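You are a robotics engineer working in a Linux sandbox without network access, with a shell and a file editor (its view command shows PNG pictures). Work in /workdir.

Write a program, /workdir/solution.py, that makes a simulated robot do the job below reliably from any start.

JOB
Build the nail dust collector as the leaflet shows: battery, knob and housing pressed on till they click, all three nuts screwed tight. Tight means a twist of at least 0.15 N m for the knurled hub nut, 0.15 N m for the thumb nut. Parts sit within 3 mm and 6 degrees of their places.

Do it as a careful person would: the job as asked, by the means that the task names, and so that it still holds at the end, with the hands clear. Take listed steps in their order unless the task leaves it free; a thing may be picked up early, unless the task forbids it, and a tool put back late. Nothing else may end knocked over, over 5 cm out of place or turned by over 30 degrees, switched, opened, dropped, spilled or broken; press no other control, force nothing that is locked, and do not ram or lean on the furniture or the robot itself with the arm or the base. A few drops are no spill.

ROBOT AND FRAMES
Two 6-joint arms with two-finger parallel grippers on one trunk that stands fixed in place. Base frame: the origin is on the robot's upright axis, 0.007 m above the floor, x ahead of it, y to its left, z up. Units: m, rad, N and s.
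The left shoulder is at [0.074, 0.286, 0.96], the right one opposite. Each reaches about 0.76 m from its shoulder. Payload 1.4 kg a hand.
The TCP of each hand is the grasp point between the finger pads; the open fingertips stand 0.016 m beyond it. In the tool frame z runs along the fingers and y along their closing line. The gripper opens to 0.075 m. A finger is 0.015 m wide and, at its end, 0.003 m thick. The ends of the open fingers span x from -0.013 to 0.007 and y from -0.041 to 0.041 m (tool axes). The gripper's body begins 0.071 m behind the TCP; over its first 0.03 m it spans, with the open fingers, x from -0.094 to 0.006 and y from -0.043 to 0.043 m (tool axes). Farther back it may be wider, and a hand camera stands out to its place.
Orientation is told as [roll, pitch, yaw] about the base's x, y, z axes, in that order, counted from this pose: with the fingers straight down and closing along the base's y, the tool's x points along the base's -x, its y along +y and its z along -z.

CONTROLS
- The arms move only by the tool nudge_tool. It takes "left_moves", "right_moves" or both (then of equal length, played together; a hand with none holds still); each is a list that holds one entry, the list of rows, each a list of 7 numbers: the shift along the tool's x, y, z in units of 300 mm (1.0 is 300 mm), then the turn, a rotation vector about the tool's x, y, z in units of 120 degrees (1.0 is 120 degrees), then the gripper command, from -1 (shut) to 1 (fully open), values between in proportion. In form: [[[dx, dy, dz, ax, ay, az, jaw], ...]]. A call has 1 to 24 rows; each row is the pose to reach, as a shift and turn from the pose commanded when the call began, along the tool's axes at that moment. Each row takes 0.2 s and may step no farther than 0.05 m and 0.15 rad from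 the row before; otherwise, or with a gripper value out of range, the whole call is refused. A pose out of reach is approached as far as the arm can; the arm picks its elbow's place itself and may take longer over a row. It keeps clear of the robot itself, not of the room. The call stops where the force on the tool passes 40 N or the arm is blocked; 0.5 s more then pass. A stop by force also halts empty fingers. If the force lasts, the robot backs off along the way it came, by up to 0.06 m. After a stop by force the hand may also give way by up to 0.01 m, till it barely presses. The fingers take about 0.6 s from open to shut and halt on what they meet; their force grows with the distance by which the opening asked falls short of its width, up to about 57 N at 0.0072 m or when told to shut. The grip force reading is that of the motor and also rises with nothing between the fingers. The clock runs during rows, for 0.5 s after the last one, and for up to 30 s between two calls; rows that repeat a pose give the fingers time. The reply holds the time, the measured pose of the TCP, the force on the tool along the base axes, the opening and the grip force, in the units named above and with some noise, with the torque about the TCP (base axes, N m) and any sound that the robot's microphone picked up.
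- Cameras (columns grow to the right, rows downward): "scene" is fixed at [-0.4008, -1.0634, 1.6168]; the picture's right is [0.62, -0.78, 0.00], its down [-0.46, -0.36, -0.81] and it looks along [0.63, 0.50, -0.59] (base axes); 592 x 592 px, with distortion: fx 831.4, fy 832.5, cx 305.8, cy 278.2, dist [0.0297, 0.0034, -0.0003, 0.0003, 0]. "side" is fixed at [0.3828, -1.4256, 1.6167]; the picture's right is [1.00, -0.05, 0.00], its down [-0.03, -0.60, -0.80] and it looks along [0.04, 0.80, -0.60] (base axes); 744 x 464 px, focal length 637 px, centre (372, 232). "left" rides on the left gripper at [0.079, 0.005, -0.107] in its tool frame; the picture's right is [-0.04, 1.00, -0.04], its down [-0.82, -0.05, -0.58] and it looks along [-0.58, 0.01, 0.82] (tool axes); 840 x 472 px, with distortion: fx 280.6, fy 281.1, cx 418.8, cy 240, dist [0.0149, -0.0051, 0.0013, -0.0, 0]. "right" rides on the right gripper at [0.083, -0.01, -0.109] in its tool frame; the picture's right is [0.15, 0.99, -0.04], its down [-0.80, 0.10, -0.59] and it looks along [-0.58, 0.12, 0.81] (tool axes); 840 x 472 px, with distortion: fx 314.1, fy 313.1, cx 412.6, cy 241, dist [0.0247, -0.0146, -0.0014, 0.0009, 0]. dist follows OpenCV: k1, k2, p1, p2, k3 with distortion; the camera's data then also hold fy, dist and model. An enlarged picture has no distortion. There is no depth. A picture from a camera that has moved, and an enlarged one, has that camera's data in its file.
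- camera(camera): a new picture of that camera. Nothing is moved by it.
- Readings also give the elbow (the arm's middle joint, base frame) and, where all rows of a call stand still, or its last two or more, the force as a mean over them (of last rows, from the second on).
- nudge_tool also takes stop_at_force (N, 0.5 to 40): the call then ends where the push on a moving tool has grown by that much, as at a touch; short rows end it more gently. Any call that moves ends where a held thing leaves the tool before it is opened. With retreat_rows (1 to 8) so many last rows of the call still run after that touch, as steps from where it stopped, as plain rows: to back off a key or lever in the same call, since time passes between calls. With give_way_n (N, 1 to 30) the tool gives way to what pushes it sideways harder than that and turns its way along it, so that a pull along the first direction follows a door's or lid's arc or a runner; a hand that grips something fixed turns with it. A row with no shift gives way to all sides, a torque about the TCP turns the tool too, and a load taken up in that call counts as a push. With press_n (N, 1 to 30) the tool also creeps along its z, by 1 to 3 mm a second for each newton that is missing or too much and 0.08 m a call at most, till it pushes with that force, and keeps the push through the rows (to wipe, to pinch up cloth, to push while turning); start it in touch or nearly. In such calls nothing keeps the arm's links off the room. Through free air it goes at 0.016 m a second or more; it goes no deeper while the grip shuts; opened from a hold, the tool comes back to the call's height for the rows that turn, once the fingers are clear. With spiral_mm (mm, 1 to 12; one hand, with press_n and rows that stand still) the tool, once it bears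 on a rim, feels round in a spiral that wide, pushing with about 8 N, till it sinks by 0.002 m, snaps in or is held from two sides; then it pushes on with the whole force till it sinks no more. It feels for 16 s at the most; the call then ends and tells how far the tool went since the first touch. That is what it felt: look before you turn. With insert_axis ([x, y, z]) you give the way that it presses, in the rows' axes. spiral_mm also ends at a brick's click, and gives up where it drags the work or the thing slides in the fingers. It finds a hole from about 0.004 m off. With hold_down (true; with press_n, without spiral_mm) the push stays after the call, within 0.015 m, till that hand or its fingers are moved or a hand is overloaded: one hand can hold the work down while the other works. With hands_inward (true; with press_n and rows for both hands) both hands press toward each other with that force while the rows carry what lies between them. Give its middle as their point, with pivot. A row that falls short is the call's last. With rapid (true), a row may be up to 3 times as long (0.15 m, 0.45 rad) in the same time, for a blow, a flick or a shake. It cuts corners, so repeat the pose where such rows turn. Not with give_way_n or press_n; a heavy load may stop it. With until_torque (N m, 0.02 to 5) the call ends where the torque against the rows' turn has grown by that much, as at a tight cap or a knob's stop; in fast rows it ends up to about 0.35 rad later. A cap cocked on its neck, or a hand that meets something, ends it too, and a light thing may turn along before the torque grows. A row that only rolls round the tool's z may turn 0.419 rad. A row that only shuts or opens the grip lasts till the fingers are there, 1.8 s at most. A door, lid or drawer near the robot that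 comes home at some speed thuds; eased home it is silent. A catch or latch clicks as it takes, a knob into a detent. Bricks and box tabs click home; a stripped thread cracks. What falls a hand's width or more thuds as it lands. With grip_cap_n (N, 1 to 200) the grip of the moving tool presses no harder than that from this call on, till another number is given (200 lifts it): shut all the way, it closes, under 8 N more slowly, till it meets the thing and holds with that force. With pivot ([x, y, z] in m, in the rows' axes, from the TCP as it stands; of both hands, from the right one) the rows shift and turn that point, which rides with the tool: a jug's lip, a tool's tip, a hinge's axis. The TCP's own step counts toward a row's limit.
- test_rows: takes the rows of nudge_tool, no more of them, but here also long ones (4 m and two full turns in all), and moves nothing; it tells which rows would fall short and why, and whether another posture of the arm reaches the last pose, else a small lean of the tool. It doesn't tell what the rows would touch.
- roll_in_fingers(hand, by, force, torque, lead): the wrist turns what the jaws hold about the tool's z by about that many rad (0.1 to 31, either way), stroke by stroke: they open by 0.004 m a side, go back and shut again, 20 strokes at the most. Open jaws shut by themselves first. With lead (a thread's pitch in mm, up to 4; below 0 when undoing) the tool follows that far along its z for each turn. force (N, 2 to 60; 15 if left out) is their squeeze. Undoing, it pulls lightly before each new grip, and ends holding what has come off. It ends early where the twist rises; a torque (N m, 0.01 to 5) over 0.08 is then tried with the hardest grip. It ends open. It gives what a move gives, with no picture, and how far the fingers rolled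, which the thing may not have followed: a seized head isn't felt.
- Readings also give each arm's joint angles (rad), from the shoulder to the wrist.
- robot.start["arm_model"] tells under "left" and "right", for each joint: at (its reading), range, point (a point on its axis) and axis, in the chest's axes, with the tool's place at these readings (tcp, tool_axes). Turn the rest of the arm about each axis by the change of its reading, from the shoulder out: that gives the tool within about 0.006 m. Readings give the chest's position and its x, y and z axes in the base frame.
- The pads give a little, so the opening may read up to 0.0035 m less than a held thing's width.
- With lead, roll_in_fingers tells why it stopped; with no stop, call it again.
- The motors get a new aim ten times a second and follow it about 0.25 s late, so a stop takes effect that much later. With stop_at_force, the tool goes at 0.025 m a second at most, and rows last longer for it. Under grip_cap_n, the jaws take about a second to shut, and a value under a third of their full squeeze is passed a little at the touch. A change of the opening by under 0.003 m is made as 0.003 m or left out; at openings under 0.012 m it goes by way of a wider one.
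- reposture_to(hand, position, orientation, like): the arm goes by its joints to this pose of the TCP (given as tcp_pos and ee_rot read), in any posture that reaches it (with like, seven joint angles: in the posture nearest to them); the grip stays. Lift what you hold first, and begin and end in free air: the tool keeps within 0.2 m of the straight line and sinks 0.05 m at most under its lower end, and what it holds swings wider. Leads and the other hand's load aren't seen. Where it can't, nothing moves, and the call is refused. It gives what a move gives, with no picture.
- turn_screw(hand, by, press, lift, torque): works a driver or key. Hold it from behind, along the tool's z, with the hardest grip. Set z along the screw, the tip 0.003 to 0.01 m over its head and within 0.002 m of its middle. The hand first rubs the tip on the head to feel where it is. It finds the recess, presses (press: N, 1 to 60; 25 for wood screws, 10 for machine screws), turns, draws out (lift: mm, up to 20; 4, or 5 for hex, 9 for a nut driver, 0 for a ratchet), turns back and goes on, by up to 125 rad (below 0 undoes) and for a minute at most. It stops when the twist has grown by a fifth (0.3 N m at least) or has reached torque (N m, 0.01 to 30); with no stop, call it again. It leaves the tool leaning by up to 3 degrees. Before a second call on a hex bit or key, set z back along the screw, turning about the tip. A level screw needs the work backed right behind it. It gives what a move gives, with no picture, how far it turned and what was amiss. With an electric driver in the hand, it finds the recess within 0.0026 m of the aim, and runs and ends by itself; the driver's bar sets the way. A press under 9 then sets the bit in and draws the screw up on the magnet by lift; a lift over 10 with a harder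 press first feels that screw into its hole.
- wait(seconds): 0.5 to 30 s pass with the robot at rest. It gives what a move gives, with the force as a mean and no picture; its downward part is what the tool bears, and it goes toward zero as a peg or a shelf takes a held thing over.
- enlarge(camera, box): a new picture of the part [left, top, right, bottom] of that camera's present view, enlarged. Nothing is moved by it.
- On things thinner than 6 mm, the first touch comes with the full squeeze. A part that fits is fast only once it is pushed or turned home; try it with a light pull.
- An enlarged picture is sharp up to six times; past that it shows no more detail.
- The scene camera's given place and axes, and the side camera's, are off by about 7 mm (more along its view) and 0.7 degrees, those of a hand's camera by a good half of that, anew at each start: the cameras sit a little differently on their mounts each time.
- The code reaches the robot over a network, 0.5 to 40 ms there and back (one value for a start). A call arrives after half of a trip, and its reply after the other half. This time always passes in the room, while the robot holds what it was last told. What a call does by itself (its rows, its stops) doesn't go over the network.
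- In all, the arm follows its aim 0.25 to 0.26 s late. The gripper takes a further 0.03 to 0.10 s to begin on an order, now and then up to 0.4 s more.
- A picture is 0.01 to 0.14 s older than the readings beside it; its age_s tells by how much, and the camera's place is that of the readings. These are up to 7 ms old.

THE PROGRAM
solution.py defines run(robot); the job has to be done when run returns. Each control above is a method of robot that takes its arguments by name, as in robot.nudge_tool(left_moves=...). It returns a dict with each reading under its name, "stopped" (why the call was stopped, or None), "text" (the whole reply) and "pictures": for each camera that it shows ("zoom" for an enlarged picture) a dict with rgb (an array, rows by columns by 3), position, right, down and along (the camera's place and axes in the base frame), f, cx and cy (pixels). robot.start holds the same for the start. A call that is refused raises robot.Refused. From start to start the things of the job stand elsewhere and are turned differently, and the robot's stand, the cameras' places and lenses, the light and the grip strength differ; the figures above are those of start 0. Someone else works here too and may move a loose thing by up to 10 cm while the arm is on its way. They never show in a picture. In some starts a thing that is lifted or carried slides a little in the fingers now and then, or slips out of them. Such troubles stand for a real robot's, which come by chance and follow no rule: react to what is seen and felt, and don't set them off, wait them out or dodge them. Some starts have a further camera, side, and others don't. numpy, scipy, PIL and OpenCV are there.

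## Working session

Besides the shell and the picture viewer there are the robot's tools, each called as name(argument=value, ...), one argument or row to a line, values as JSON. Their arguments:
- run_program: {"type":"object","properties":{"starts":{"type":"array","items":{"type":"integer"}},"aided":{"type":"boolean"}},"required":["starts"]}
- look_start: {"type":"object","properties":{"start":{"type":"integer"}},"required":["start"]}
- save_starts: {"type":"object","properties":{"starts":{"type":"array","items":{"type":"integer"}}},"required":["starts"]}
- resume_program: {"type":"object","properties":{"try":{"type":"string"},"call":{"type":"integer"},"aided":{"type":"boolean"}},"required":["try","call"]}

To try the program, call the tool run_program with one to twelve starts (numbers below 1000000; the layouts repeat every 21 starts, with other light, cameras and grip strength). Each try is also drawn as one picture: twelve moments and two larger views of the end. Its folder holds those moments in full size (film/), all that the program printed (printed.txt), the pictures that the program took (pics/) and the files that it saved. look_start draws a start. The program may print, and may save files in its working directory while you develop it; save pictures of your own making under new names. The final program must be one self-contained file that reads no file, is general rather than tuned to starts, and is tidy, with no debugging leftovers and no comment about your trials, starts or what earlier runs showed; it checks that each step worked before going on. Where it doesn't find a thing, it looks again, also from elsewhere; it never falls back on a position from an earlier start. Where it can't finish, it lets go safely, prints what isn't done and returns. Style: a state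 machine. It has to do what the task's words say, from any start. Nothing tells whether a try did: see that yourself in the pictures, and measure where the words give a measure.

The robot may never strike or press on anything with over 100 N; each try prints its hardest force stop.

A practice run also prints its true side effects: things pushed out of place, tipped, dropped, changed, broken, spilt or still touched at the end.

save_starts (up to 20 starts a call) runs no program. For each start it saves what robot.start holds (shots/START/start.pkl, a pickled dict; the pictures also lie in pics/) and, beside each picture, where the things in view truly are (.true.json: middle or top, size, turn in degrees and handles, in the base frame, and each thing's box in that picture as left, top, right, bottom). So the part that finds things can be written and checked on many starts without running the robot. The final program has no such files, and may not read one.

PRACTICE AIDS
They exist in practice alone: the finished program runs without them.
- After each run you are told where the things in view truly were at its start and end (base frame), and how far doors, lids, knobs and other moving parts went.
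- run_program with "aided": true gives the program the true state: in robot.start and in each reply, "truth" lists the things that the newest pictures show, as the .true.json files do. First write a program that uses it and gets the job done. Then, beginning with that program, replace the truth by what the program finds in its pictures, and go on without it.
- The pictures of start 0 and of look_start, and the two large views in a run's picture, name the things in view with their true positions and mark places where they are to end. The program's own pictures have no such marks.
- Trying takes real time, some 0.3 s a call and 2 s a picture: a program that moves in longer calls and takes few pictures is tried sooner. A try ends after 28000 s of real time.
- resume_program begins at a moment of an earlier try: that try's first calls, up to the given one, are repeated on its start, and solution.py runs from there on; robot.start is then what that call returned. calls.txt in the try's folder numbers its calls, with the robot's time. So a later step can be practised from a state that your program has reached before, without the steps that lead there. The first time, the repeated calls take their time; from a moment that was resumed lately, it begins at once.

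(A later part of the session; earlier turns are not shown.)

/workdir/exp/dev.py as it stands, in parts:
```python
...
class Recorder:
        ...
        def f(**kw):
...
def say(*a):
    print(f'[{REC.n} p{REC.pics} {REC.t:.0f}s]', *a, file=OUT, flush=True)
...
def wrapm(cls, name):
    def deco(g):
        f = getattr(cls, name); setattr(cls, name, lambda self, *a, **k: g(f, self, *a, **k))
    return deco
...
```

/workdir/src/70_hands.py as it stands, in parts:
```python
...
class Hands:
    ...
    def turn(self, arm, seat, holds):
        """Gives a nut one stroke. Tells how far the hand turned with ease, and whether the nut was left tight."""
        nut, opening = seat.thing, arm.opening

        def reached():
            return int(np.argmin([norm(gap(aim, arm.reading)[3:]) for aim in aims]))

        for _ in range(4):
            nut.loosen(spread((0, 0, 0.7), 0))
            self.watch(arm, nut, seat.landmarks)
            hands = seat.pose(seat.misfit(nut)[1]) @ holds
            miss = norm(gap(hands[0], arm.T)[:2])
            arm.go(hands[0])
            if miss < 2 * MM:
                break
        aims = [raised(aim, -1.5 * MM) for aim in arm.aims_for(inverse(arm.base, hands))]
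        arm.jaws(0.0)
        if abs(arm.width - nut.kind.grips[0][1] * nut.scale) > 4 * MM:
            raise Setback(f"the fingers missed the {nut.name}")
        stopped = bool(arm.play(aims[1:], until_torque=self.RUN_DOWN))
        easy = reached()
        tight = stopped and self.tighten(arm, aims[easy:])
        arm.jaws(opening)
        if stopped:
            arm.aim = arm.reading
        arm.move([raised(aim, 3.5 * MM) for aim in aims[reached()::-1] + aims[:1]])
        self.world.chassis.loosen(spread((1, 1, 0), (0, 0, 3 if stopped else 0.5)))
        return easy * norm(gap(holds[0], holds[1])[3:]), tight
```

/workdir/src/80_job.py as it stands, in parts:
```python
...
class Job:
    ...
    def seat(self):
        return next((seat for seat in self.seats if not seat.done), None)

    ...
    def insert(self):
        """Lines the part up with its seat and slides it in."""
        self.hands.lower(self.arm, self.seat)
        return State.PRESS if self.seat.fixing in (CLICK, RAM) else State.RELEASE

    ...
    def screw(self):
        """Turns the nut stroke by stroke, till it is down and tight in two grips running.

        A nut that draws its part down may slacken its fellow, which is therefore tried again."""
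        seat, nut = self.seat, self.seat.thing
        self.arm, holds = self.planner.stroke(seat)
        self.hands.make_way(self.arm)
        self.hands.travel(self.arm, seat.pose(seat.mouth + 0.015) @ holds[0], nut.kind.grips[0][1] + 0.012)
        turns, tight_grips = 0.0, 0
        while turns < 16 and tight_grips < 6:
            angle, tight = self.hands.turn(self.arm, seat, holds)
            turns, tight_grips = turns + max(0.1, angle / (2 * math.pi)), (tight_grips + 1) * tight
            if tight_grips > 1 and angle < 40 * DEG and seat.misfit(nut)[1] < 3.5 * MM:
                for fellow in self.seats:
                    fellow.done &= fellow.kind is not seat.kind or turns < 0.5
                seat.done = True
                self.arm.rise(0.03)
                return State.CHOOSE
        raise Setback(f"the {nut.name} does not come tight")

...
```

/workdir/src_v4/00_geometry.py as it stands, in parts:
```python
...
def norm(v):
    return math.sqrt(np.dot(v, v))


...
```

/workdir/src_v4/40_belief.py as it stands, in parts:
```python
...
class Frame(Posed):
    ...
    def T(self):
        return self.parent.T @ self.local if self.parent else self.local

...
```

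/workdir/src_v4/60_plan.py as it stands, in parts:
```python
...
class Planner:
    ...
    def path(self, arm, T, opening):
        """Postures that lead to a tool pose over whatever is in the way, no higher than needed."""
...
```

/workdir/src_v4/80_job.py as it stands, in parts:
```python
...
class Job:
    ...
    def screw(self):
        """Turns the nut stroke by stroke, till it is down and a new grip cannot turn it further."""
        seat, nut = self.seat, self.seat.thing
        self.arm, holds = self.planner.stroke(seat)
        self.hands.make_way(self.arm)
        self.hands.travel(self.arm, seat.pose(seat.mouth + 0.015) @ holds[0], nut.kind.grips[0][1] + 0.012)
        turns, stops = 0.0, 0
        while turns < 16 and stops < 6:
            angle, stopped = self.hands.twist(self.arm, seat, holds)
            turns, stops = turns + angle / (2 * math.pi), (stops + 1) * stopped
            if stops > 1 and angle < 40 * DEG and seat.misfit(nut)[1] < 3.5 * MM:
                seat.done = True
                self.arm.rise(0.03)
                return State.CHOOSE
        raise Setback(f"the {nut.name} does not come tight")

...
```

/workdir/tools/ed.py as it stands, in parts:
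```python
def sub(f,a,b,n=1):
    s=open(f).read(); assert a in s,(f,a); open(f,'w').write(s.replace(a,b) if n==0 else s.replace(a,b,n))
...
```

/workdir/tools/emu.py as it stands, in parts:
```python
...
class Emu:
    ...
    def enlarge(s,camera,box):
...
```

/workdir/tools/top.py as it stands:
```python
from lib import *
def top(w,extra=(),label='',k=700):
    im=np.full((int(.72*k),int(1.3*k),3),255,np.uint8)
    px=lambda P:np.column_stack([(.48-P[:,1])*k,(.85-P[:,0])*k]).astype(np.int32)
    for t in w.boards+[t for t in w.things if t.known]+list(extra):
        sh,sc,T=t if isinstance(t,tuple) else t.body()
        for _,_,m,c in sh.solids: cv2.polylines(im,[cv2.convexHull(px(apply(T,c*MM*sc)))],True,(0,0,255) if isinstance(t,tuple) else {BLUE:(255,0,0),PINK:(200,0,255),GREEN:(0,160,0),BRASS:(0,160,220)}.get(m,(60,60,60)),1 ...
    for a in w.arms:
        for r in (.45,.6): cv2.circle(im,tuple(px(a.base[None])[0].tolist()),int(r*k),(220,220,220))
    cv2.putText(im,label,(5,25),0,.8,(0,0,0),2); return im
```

```bash
cd /workdir && python - <<'E'
import sys; sys.path.insert(0,'tools')
from ed import *
sub('src/80_job.py','''        turns, tight_grips = 0.0, 0
        while turns < 16 and tight_grips < 6:
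            angle, tight = self.hands.turn(self.arm, seat, holds)
            turns, tight_grips = turns + max(0.1, angle / (2 * math.pi)), (tight_grips + 1) * tight
            if tight_grips > 1 and angle''','''        turns, stops = 0.0, 0
        while turns < 16 and stops < 6:
            angle, stopped, tight = self.hands.turn(self.arm, seat, holds)
            turns, stops = turns + angle / (2 * math.pi), (stops + 1) * stopped
            if tight and stops > 1 and angle''')
sub('src/80_job.py','till it is down and tight in two grips running.','till it is down and a new grip finds it tight.')
sub('src/70_hands.py','[3:]), tight\n','[3:]), stopped, tight\n')
sub('src/70_hands.py','Tells how far the hand turned with ease, and whether the nut was left tight.','Tells how far it went with ease, whether the twist rose, and whether it is tight.')
E
sed -n 15,60p tools/dry.py; grep -n "STATE screw\|CALL nudge_tool | stopped" runs/028_start308/my.txt | cut -c1-100
```

```text
    def wait(s,seconds): return s.reply()
    def nudge_tool(s,**kw):
        h='left' if 'left_moves' in kw else 'right'; rows=kw[h+'_moves'][0]; J=lib.JOB; w=J.world; arm=getattr(w,h); assert len(rows)<=24; prev=np.eye(4); k={}; lim=3 if kw.get('rapid') else 1
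        for r in rows:
            S=pose(np.array(r[:3])*.3,rot_exp(np.array(r[3:6])*120*DEG)); d=gap(S,prev); prev=S; assert norm(d[:3])<.05*lim and norm(d[3:])<.15*lim
            c=J.planner.clearance((hand_shape(round(max(s.width[h],(r[6]+1)/2*.075)/MM)),1.,s.cmd[h]@S),w.bodies([arm.load,J.move.thing]),.01)
            if c<0 and not (arm.load and arm.force[2]>1): s.hits.append((lib.REC.n,round(float(c)*1e3,1)))
        s.t+=.2*len(rows)+.5; s.T[h]=s.cmd[h]=s.cmd[h]@S; o=(r[6]+1)/2*.075
        if not arm.load or o>s.width[h]: s.width[h]=o or (.022 if J.seat.thing else J.move.width)
        if arm.load:
            X=s.T[h]@arm.load.local; seat=J.move.seat
            if seat: pen=seat.pose(.006*(seat.fixing==THREAD))[2,3]-X[2,3] if norm((seat.pose()-X)[:2,3])<.01 else 0
            else: pen=w.ground(X[None,:3,3],w.things)[0]-arm.load.corners(X)[:,2].min()
            if pen>0: s.T[h]=raised(s.T[h],pen); k[h+'_contact_force']=[0,0,round(pen*1700,1)]
            if pen>.008: k['heard']='snap'
        if 'until_torque' in kw:
            n=J.seat.thing; n.local[2,3]-=min(.004,J.seat.misfit(n)[1])
            if J.seat.misfit(n)[1]<.001: s.T[h]=s.cmd[h]=s.cmd[h]@inv(S); k['stopped']='torque'
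        return s.reply(**k)
World.look=lambda s,c,thing:True
Hands.watch=lambda s,a,t,l=():None
World.find_fingers=lambda s,a:True
World.rest=lambda s,t:None
Frame.pin=lambda s,l,sg:None
def inspect(s,arm,t,afresh):
    w=s.world
    if lean(t.T)<30*DEG and t.parent is w.table and getattr(t,'moved',0):
        T=t.T; t.local=inv(w.table.T)@pose([*T[:2,3],w.ground(T[None,:3,3],w.things)[0]],rot_exp(unit(np.cross(T[:3,2],UP))*lean(T))@T[:3,:3])
Hands.inspect=inspect
_lg=Hands.let_go
def lg(s,arm,b): arm.load.moved=1; _lg(s,arm,b)
Hands.let_go=lg
def scan(s,cams):
    w=s.world
    if w.chassis.known: return
    ch=[t for t in e.truth if 'chassis' in t['name']][0]; w.table.local[2,3]=ch['foot_top_z'][0]; w.belief.scale=ch['size'][0]/.2
    if st>20:
        w.belief.scale=rng.uniform(.92,1.03); off=rng.normal(0,.005,3); w.table.local[2,3]+=off[2]
        for t in e.truth: t['centre']=t['centre']+off
    for t in e.truth:
        k=TRUE.get(t['name'])
        if 'board' in t['name']:
            B=Board(w.belief,t['size'][0]); B.put(w.table,pose([*t['centre'][:2],w.table.T[2,3]],rot_z(t['yaw']*DEG)),spread(1,1)); w.boards.append(B)
        free=[x for x in w.all(k) if not x.known]
        if not free: continue
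        R=rot_z(t['yaw']*DEG)
370:[220 p103 230s]    CALL nudge_tool | stopped in row 2 (right hand): the held thing left the tool
594:[362 p150 415s]    CALL nudge_tool | stopped in row 2 (left hand): the held thing left the tool;
598:[365 p150 419s]    CALL nudge_tool | stopped in row 2 (left hand): the held thing left the tool;
923:[543 p216 614s] STATE screw hub nut
1127:[666 p236 849s]    CALL nudge_tool | stopped in row 15 (right hand): the torque grew by the amo
1144:[674 p238 860s]    CALL nudge_tool | stopped in row 3 (right hand): the torque grew by the amou
1594:[917 p327 1123s] STATE screw thumb nut
1731:[1005 p339 1323s]    CALL nudge_tool | stopped in row 9 (right hand): the torque grew by the am
1742:[1011 p340 1331s]    CALL nudge_tool | stopped in row 3 (right hand): the torque grew by the am
1823:[1047 p353 1368s] STATE screw thumb nut
2165:[1240 p390 1674s]    CALL nudge_tool | stopped in row 10 (right hand): the torque grew by the a
2176:[1246 p391 1682s]    CALL nudge_tool | stopped in row 2 (right hand): the torque grew by the am
```

```bash
cd /workdir && grep -n "SETBACK" runs/028_start309/my.txt runs/028_start311/my.txt | cut -c1-150; ./lg 028_311 686 720 'STATE|SETBACK|sight|held|fit|exam'
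```

```text
runs/028_start309/my.txt:405:[225 p109 226s] SETBACK grasp the hand did not get to the damper
runs/028_start309/my.txt:425:[238 p113 246s] SETBACK grasp the hand did not get to the damper
runs/028_start309/my.txt:1281:[696 p264 820s] SETBACK insert the chassis is not where it was expected
runs/028_start309/my.txt:1298:[707 p271 830s] SETBACK insert the chassis is not where it was expected
runs/028_start311/my.txt:556:[311 p140 319s] SETBACK approach the damper is not where it was expected
runs/028_start311/my.txt:1217:[696 p266 814s] SETBACK insert the chassis is not where it was expected
687 p262  sight r grille ok 0.76 sh 0.51 su 1 [-0.8 1.7 0.4 -2. -0.4 -2.2] tilt 0 
689 p263  sight r grille ok 0.74 sh 0.50 su 0 [-0.3 0.4 0.1 -0.4 -0.2 -0.8] tilt 0 
693 p264  sight r grille ok 0.81 sh 0.57 su 1 [0.6 0.1 -0.2 -2.4 0.5 0.9] tilt 1 
693 p264  STATE carry grille grille right cost 6.4 seat r 0.61 tilt 35 w 56 
694 p264  STATE insert grille 
695 p265  sight r housing NO 0.00 sh 0.00 su 0 [0. 0. 0. 0. 0. 0.] tilt 0 
695 p265  sight r chassis NO 0.00 sh 0.00 su 0 [0. 0. 0. 0. 0. 0.] tilt 0 
695 p265  held grille ok 0.76/0.81 tilt 2 
696 p266  sight r housing NO 0.00 sh 0.00 su 0 [0. 0. 0. 0. 0. 0.] tilt 0 
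696 p266  sight r chassis NO 0.00 sh 0.00 su 0 [0. 0. 0. 0. 0. 0.] tilt 0 
696 p266  sight r grille NO 0.73 sh 0.57 su 0 [0. 0. 0. 0. 0. 0.] tilt 2 
696 p266  held grille ok 0.72/0.81 tilt 2 
696 p266  SETBACK insert the chassis is not where it was expected 
696 p266  STATE recover grille 
700 p266  STATE search grille 
705 p271  exam side chassis ok 0.72 sh 0.44 [526.1 -159.9 797.9] tilt 0 
705 p271  STATE choose grille scale 0.949 cpu 112 real 2247 
705 p271  STATE carry grille grille right cost 6.5 seat r 0.62 tilt 36 w 56 
706 p271  STATE insert grille 
707 p272  sight r housing ok 0.66 sh 0.24 su 2 [0.3 0.8 0.7 -7. -3.9 -1.9] tilt 0 
707 p272  sight r chassis ok 0.52 sh 0.08 su 0 [0.1 -0. -0.1 -0.4 0.8 1.4] tilt 0 
707 p272  held grille ok 0.78/0.81 tilt 0 
707 p272  fit [-1. -0.4 31.4 -3.5 5.4 4.9] lag [-1.9 -1.3 2.3] F [1.8 1.8 -0.3] 
709 p273  sight r housing ok 0.67 sh 0.23 su 2 [-0.3 0. 0.4 -1.2 -2.9 0.3] tilt 0 
709 p273  sight r chassis NO 0.59 sh 0.06 su 0 [0. 0. 0. 0. 0. 0.] tilt 0 
709 p273  held grille ok 0.80/0.81 tilt 1 
709 p273  fit [0.1 -0.9 21.8 -0.7 -4.5 -2.] lag [-2.1 -0.2 -0.1] F [-1.4 -0.8 0.] 
711 p274  sight r housing ok 0.65 sh 0.23 su 2 [0.2 1.4 -0.1 -2.3 -1.8 -0.7] tilt 0 
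711 p274  sight r chassis NO 0.59 sh 0.06 su 0 [0. 0. 0. 0. 0. 0.] tilt 0 
711 p274  held grille ok 0.80/0.81 tilt 0 
711 p274  fit [-0.3 -0.9 20.6 -2. 1.2 -7.6] lag [-1.7 -1. -0.7] F [-1.3 1.1 0.9] 
713 p275  sight r housing ok 0.66 sh 0.22 su 0 [0. -0.2 0.1 0.2 -1.1 -1.1] tilt 0 
713 p275  sight r chassis NO 0.64 sh 0.06 su 1 [0. 0. 0. 0. 0. 0.] tilt 0 
713 p275  held grille ok 0.80/0.81 tilt 0 
713 p275  fit [-1.1 -1.1 16.4 -0.7 4.8 -6.7] lag [-0.8 -0. -2.4] F [-0.7 -0.6 0.6] 
715 p276  sight r housing ok 0.65 sh 0.24 su 1 [0.5 0.8 -0.1 -0.9 1.5 -0.4] tilt 0 
715 p276  sight r chassis NO 0.74 sh 0.04 su 0 [0. 0. 0. 0. 0. 0.] tilt 0 
715 p276  held grille ok 0.80/0.81 tilt 1 
715 p276  fit [0.1 -0.6 9.6 1.1 -1.3 -6.6] lag [-1.1 -0.4 -1.2] F [-1. -0.3 -0.3] 
717 p277  sight r housing ok 0.72 sh 0.18 su 3 [0.1 0.1 0. -0.7 3.4 -0.7] tilt 0 
717 p277  sight r chassis NO 0.84 sh 0.03 su 0 [0. 0. 0. 0. 0. 0.] tilt 0 
717 p277  held grille ok 0.80/0.81 tilt 1 
717 p277  fit [-0.4 -0.4 3.5 3.1 -8.3 0.5] lag [-0.8 0.1 -1.] F [0.2 0. -0.1] 
719 p278  sight r housing ok 0.77 sh 0.16 su 1 [-0.3 -0.5 0.2 0.7 0.3 1.2] tilt 0 
719 p278  sight r chassis NO 0.84 sh 0.04 su 0 [0. 0. 0. 0. 0. 0.] tilt 0 
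719 p278  held grille ok 0.80/0.81 tilt 0 
719 p278  fit [-0.6 -0.3 -0.2 0.1 -2.6 1.3] lag [-0.8 0.9 -0.9] F [-1.6 -0.6 0.6] 
719 p278  STATE press grille 
```

```bash
cd /workdir && ./lg 028_309 692 722 'STATE|SETBACK|sight|held|fit|exam'; python tools/show.py 028_start311 3 480 265 266 272; sed -n '/def sight(/,/def look/p' src/55_world.py
```

```text
693 p262  sight l grille ok 0.80 sh 0.74 su 1 [-0.9 0. -0.1 -1.3 5.2 -0.3] tilt 0 
693 p262  STATE carry grille grille left cost 2.0 seat r 0.35 tilt 21 w 11 
694 p262  STATE insert grille 
695 p263  sight l housing NO 0.75 sh 0.04 su 1 [0. 0. 0. 0. 0. 0.] tilt 0 
695 p263  sight l chassis NO 0.00 sh 0.00 su 0 [0. 0. 0. 0. 0. 0.] tilt 0 
695 p263  held grille ok 0.80/0.80 tilt 1 
696 p264  sight l housing NO 0.45 sh 0.07 su 2 [0. 0. 0. 0. 0. 0.] tilt 0 
696 p264  sight l chassis NO 0.33 sh 0.03 su 24 [0. 0. 0. 0. 0. 0.] tilt 0 
696 p264  held grille ok 0.79/0.80 tilt 1 
696 p264  SETBACK insert the chassis is not where it was expected 
696 p264  STATE recover grille 
699 p264  STATE search grille 
704 p269  exam scene chassis ok 0.71 sh 0.25 [492.9 12.8 756.8] tilt 1 
704 p269  STATE choose grille scale 0.971 cpu 109 real 2112 
704 p269  STATE carry grille grille left cost 2.0 seat r 0.51 tilt 21 w 11 
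705 p269  STATE insert grille 
706 p270  sight l housing NO 0.67 sh 0.03 su 2 [0. 0. 0. 0. 0. 0.] tilt 1 
706 p270  sight l chassis NO 0.00 sh 0.00 su 0 [0. 0. 0. 0. 0. 0.] tilt 1 
706 p270  held grille ok 0.82/0.80 tilt 1 
707 p271  sight l housing NO 0.52 sh 0.04 su 3 [0. 0. 0. 0. 0. 0.] tilt 1 
707 p271  sight l chassis NO 0.00 sh 0.00 su 0 [0. 0. 0. 0. 0. 0.] tilt 1 
707 p271  held grille ok 0.80/0.80 tilt 1 
707 p271  SETBACK insert the chassis is not where it was expected 
707 p271  STATE recover grille 
710 p271  STATE search grille 
715 p276  exam scene chassis ok 0.65 sh 0.27 [492.9 12.8 756.8] tilt 1 
715 p276  STATE choose grille scale 0.971 cpu 114 real 2136 
715 p276  STATE carry grille grille left cost 6.1 [445. 225.] r 0.52 tilt 21 w 11 
716 p276  STATE set_down grille 
717 p277  held grille ok 0.80/0.80 tilt 0 
    def sight(self, camera, view, thing, rival=-math.inf):
        """Learns from a view where a thing is. Tells whether it was seen, or None if too little of it shows.
        The more its pose surprises, the more plainly that has to beat a rival score."""
        expected, _, covariance = self.expect(camera, thing)
        if not view or apply(expected, thing.shape.middle)[2] < 0.03:
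            return False
        fit = self.match(view, thing.shape, thing.scale, expected, covariance, self.occluders(camera, [thing]))
        shaded = thing.seat or thing.kind is DAMPER and thing.parent in self.arms
        least = max(rival + 0.08 + 0.015 * fit.surprise, 0.37 if shaded else thing.kind.least_score)
        if fit.score < least or fit.surprise > 60:
            return False
        if fit.count < 60 and fit.share < (0.05 if fit.score > 0.75 else 0.12):
            return None
        self.accept(camera, thing, fit)
        thing.score = fit.score
        return True

    def sight_load(self, arm, view, slip):
        """Sees that the held thing is there. Its pose is changed only if it plainly has slid between the fingers."""
        thing, camera, certain = arm.load, arm.camera, self.belief.P.copy()
        if not view:
            return False
        T, others = thing.seen_from(camera), self.occluders(camera, [thing])
        still = Fit(view, thing.shape, thing.scale, T, T, np.diag(spread(0.03, 0.03) ** 2), others, 4)
        if still.score > 0.9 * thing.score:
            return True
        slide = 2.0 if thing.kind is DAMPER else 0.6
        thing.loosen(slip * spread((slide, 0.15, slide), (0.4, 7, 0.4)), pose(PINCH))
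        thing.loosen(spread((0, 0, 4 * (slip - 1)), 0), inv(arm.T))
        if self.sight(camera, view, thing, still.score):
            return True
        self.belief.P = certain
        return still.score > 0.6 * thing.score

    def look(self, camera, thing):
```

View /tmp/m.png

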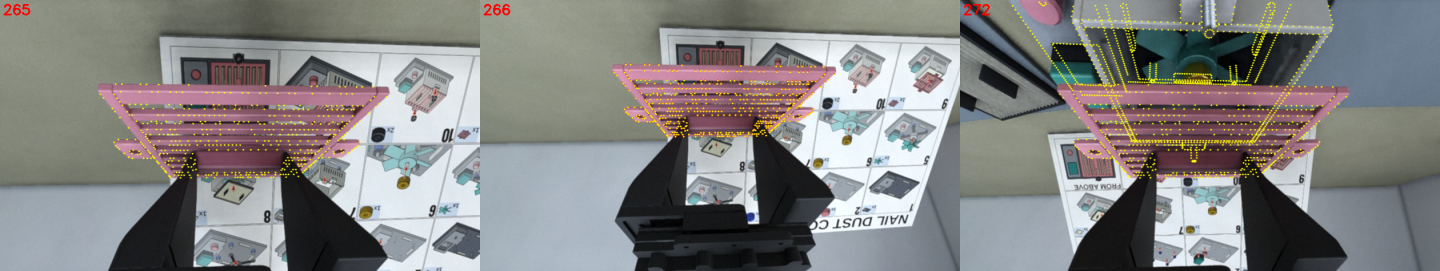

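```bash
cd /workdir && sed -n 1,14p tools/dry.py; cat dr; cat sm; cat > exp/probe.py <<'E'

def nut_yaw(arm):
    t = REC.enlarge(camera=arm.side, box=[200, 0, 640, 400]).get('truth') or []
    n = min([x for x in t if 'nut' in x['name']], key=lambda x: norm(x['centre'] - arm.T[:3, 3]), default=None)
    if not n: return None
    b = [x['yaw'] for x in t if x['name'] == ('impeller' if 'hub' in n['name'] else 'fan housing')]
    return (int((n['yaw'] - b[0] + 180) % 360 - 180), int(b[0])) if b else None
@wrapm(Hands, 'tighten')
def _(f, self, arm, aims):
    rows, move = [], arm.move
    def m(*a, **k):
        move(*a, **k); rows.append((arm.twist, round(arm.width * 1e3, 1), nut_yaw(arm)))
    rows.append((arm.twist, round(arm.width * 1e3, 1), nut_yaw(arm)))
    arm.move = m
    try: ok = f(self, arm, aims)
    finally: del arm.move
    say('TIGHTEN', JOB.seat.kind.name, ok, len(aims), 'sq', arm.squeeze, 'Fz', arm.force[2], ' | '.join('%.2f %.1f %s' % (a, b, c and '%d/%d' % c) for a, b, c in rows))
    return ok
E
./b exp/dev.py exp/probe.py
```

```text
"""dry run of the state machine with a perfect kinematic robot and no vision"""
import sys,os,time; sys.path.insert(0,'/workdir/tools')
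os.makedirs('/tmp/dry',exist_ok=True); os.chdir('/tmp/dry')
import emu,lib; from emu import *
exec(open('/workdir/exp/dev.py').read(),lib.__dict__)
class Fake:
    class Refused(Exception): pass
    def __init__(s,e): s.start=e.start; s.t=0; s.width={'left':.075,'right':.075}; s.hits=[]; s.turn=0
    def reply(s,**k):
        r=dict(s.start); r.update(pictures={},time=s.t,stopped=None,truth=None)
        for h,T in s.T.items():
            R=T[:3,:3]@rot_y(-math.pi); r[h+'_tcp_pos']=T[:3,3].round(5).tolist(); r[h+'_ee_rot']=[math.atan2(R[2,1],R[2,2]),-math.asin(R[2,0]),math.atan2(R[1,0],R[0,0])]
            r[h+'_gripper_width']=s.width[h]; r[h+'_contact_force']=[0,0,0]; r[h+'_grip_force']=5
        r.update(k); return r
cd /workdir; cat src/*.py > tools/lib.py; export OMP_NUM_THREADS=1; a=${1:-0}; b=${2:-20}; (python tools/dry.py $(seq $a 2 $b) > /tmp/a.txt 2>&1 &  python tools/dry.py $(seq $((a+1)) 2 $b) >/tmp/b.txt 2>&1; wait); cat /tmp/a.txt /tmp/b.txt | grep -v "is built" | uniq -c | cut -c6-170
#!/usr/bin/env python3
"""sm RUN : one line of states per try, and the setbacks"""
import sys,glob,re
for d in sorted(glob.glob(f'/workdir/runs/{sys.argv[1]}*'),key=lambda d:int(re.findall(r'start(\d+)',d)[0])):
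    L=open(d+'/my.txt').read().split('\n'); out=[]; S=[]; last=''
    for l in L:
        if 'STATE carry' in l: w=l.split(' cost')[0].split(); out.append(w[-2][:3]+w[-1][0].upper()+('' if ' seat ' in l else '~'))
        if 'SETBACK' in l: out.append('!'); S.append('   '+l[:150].replace('SETBACK ',''))
        if 'cpu' in l: last=l.split('scale')[1]
    st=int(re.findall(r'start(\d+)',d)[0])
    print(d.split('/')[-1],'L%d'%(st%21),L[-2][:40],last,' '.join(out))
    if S: print('\n'.join(S[:int(sys.argv[2]) if len(sys.argv)>2 else 5]))
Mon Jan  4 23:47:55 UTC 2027
```

```bash
cd /workdir && sed -i "s/r\[h+'_grip_force'\]=5/r[h+'_grip_force']=5; r[h+'_ft_torque']=[0,0,.28]/" tools/dry.py && time ./dr 0 3; tail -3 /tmp/a.txt | cut -c1-200; grep "STATE screw" /tmp/dry/my.txt; ./b exp/dev.py exp/probe.py
```

```text
 1 0 moves 26 sim 697 cpu 27 r 0.505->0.430 hits 1 (32, -0.0) motoR nutR chasR battR dampR dampL impeR housR housR dampR grilR
 1 2 moves 18 sim 541 cpu 16 r 0.447->0.447 hits 0  battR housL grilR
 1 1 moves 25 sim 703 cpu 24 r 0.552->0.461 hits 1 (32, -0.1) motoR knobR chasR battR dampL dampL housL grilR grilR filtR
 1 3 moves 21 sim 638 cpu 28 r 0.471->0.471 hits 13 (151, -0.7) battR dampL housL dampL dampL grilR
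0 moves 26 sim 697 cpu 27 r 0.505->0.430 hits 1 (32, -0.0) motoR nutR chasR battR dampR dampL impeR housR housR dampR grilR
The dust collector is built.
2 moves 18 sim 541 cpu 16 r 0.447->0.447 hits 0  battR housL grilR
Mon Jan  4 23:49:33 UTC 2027
real	0m52.393s
user	1m31.757s
sys	0m2.164s
```

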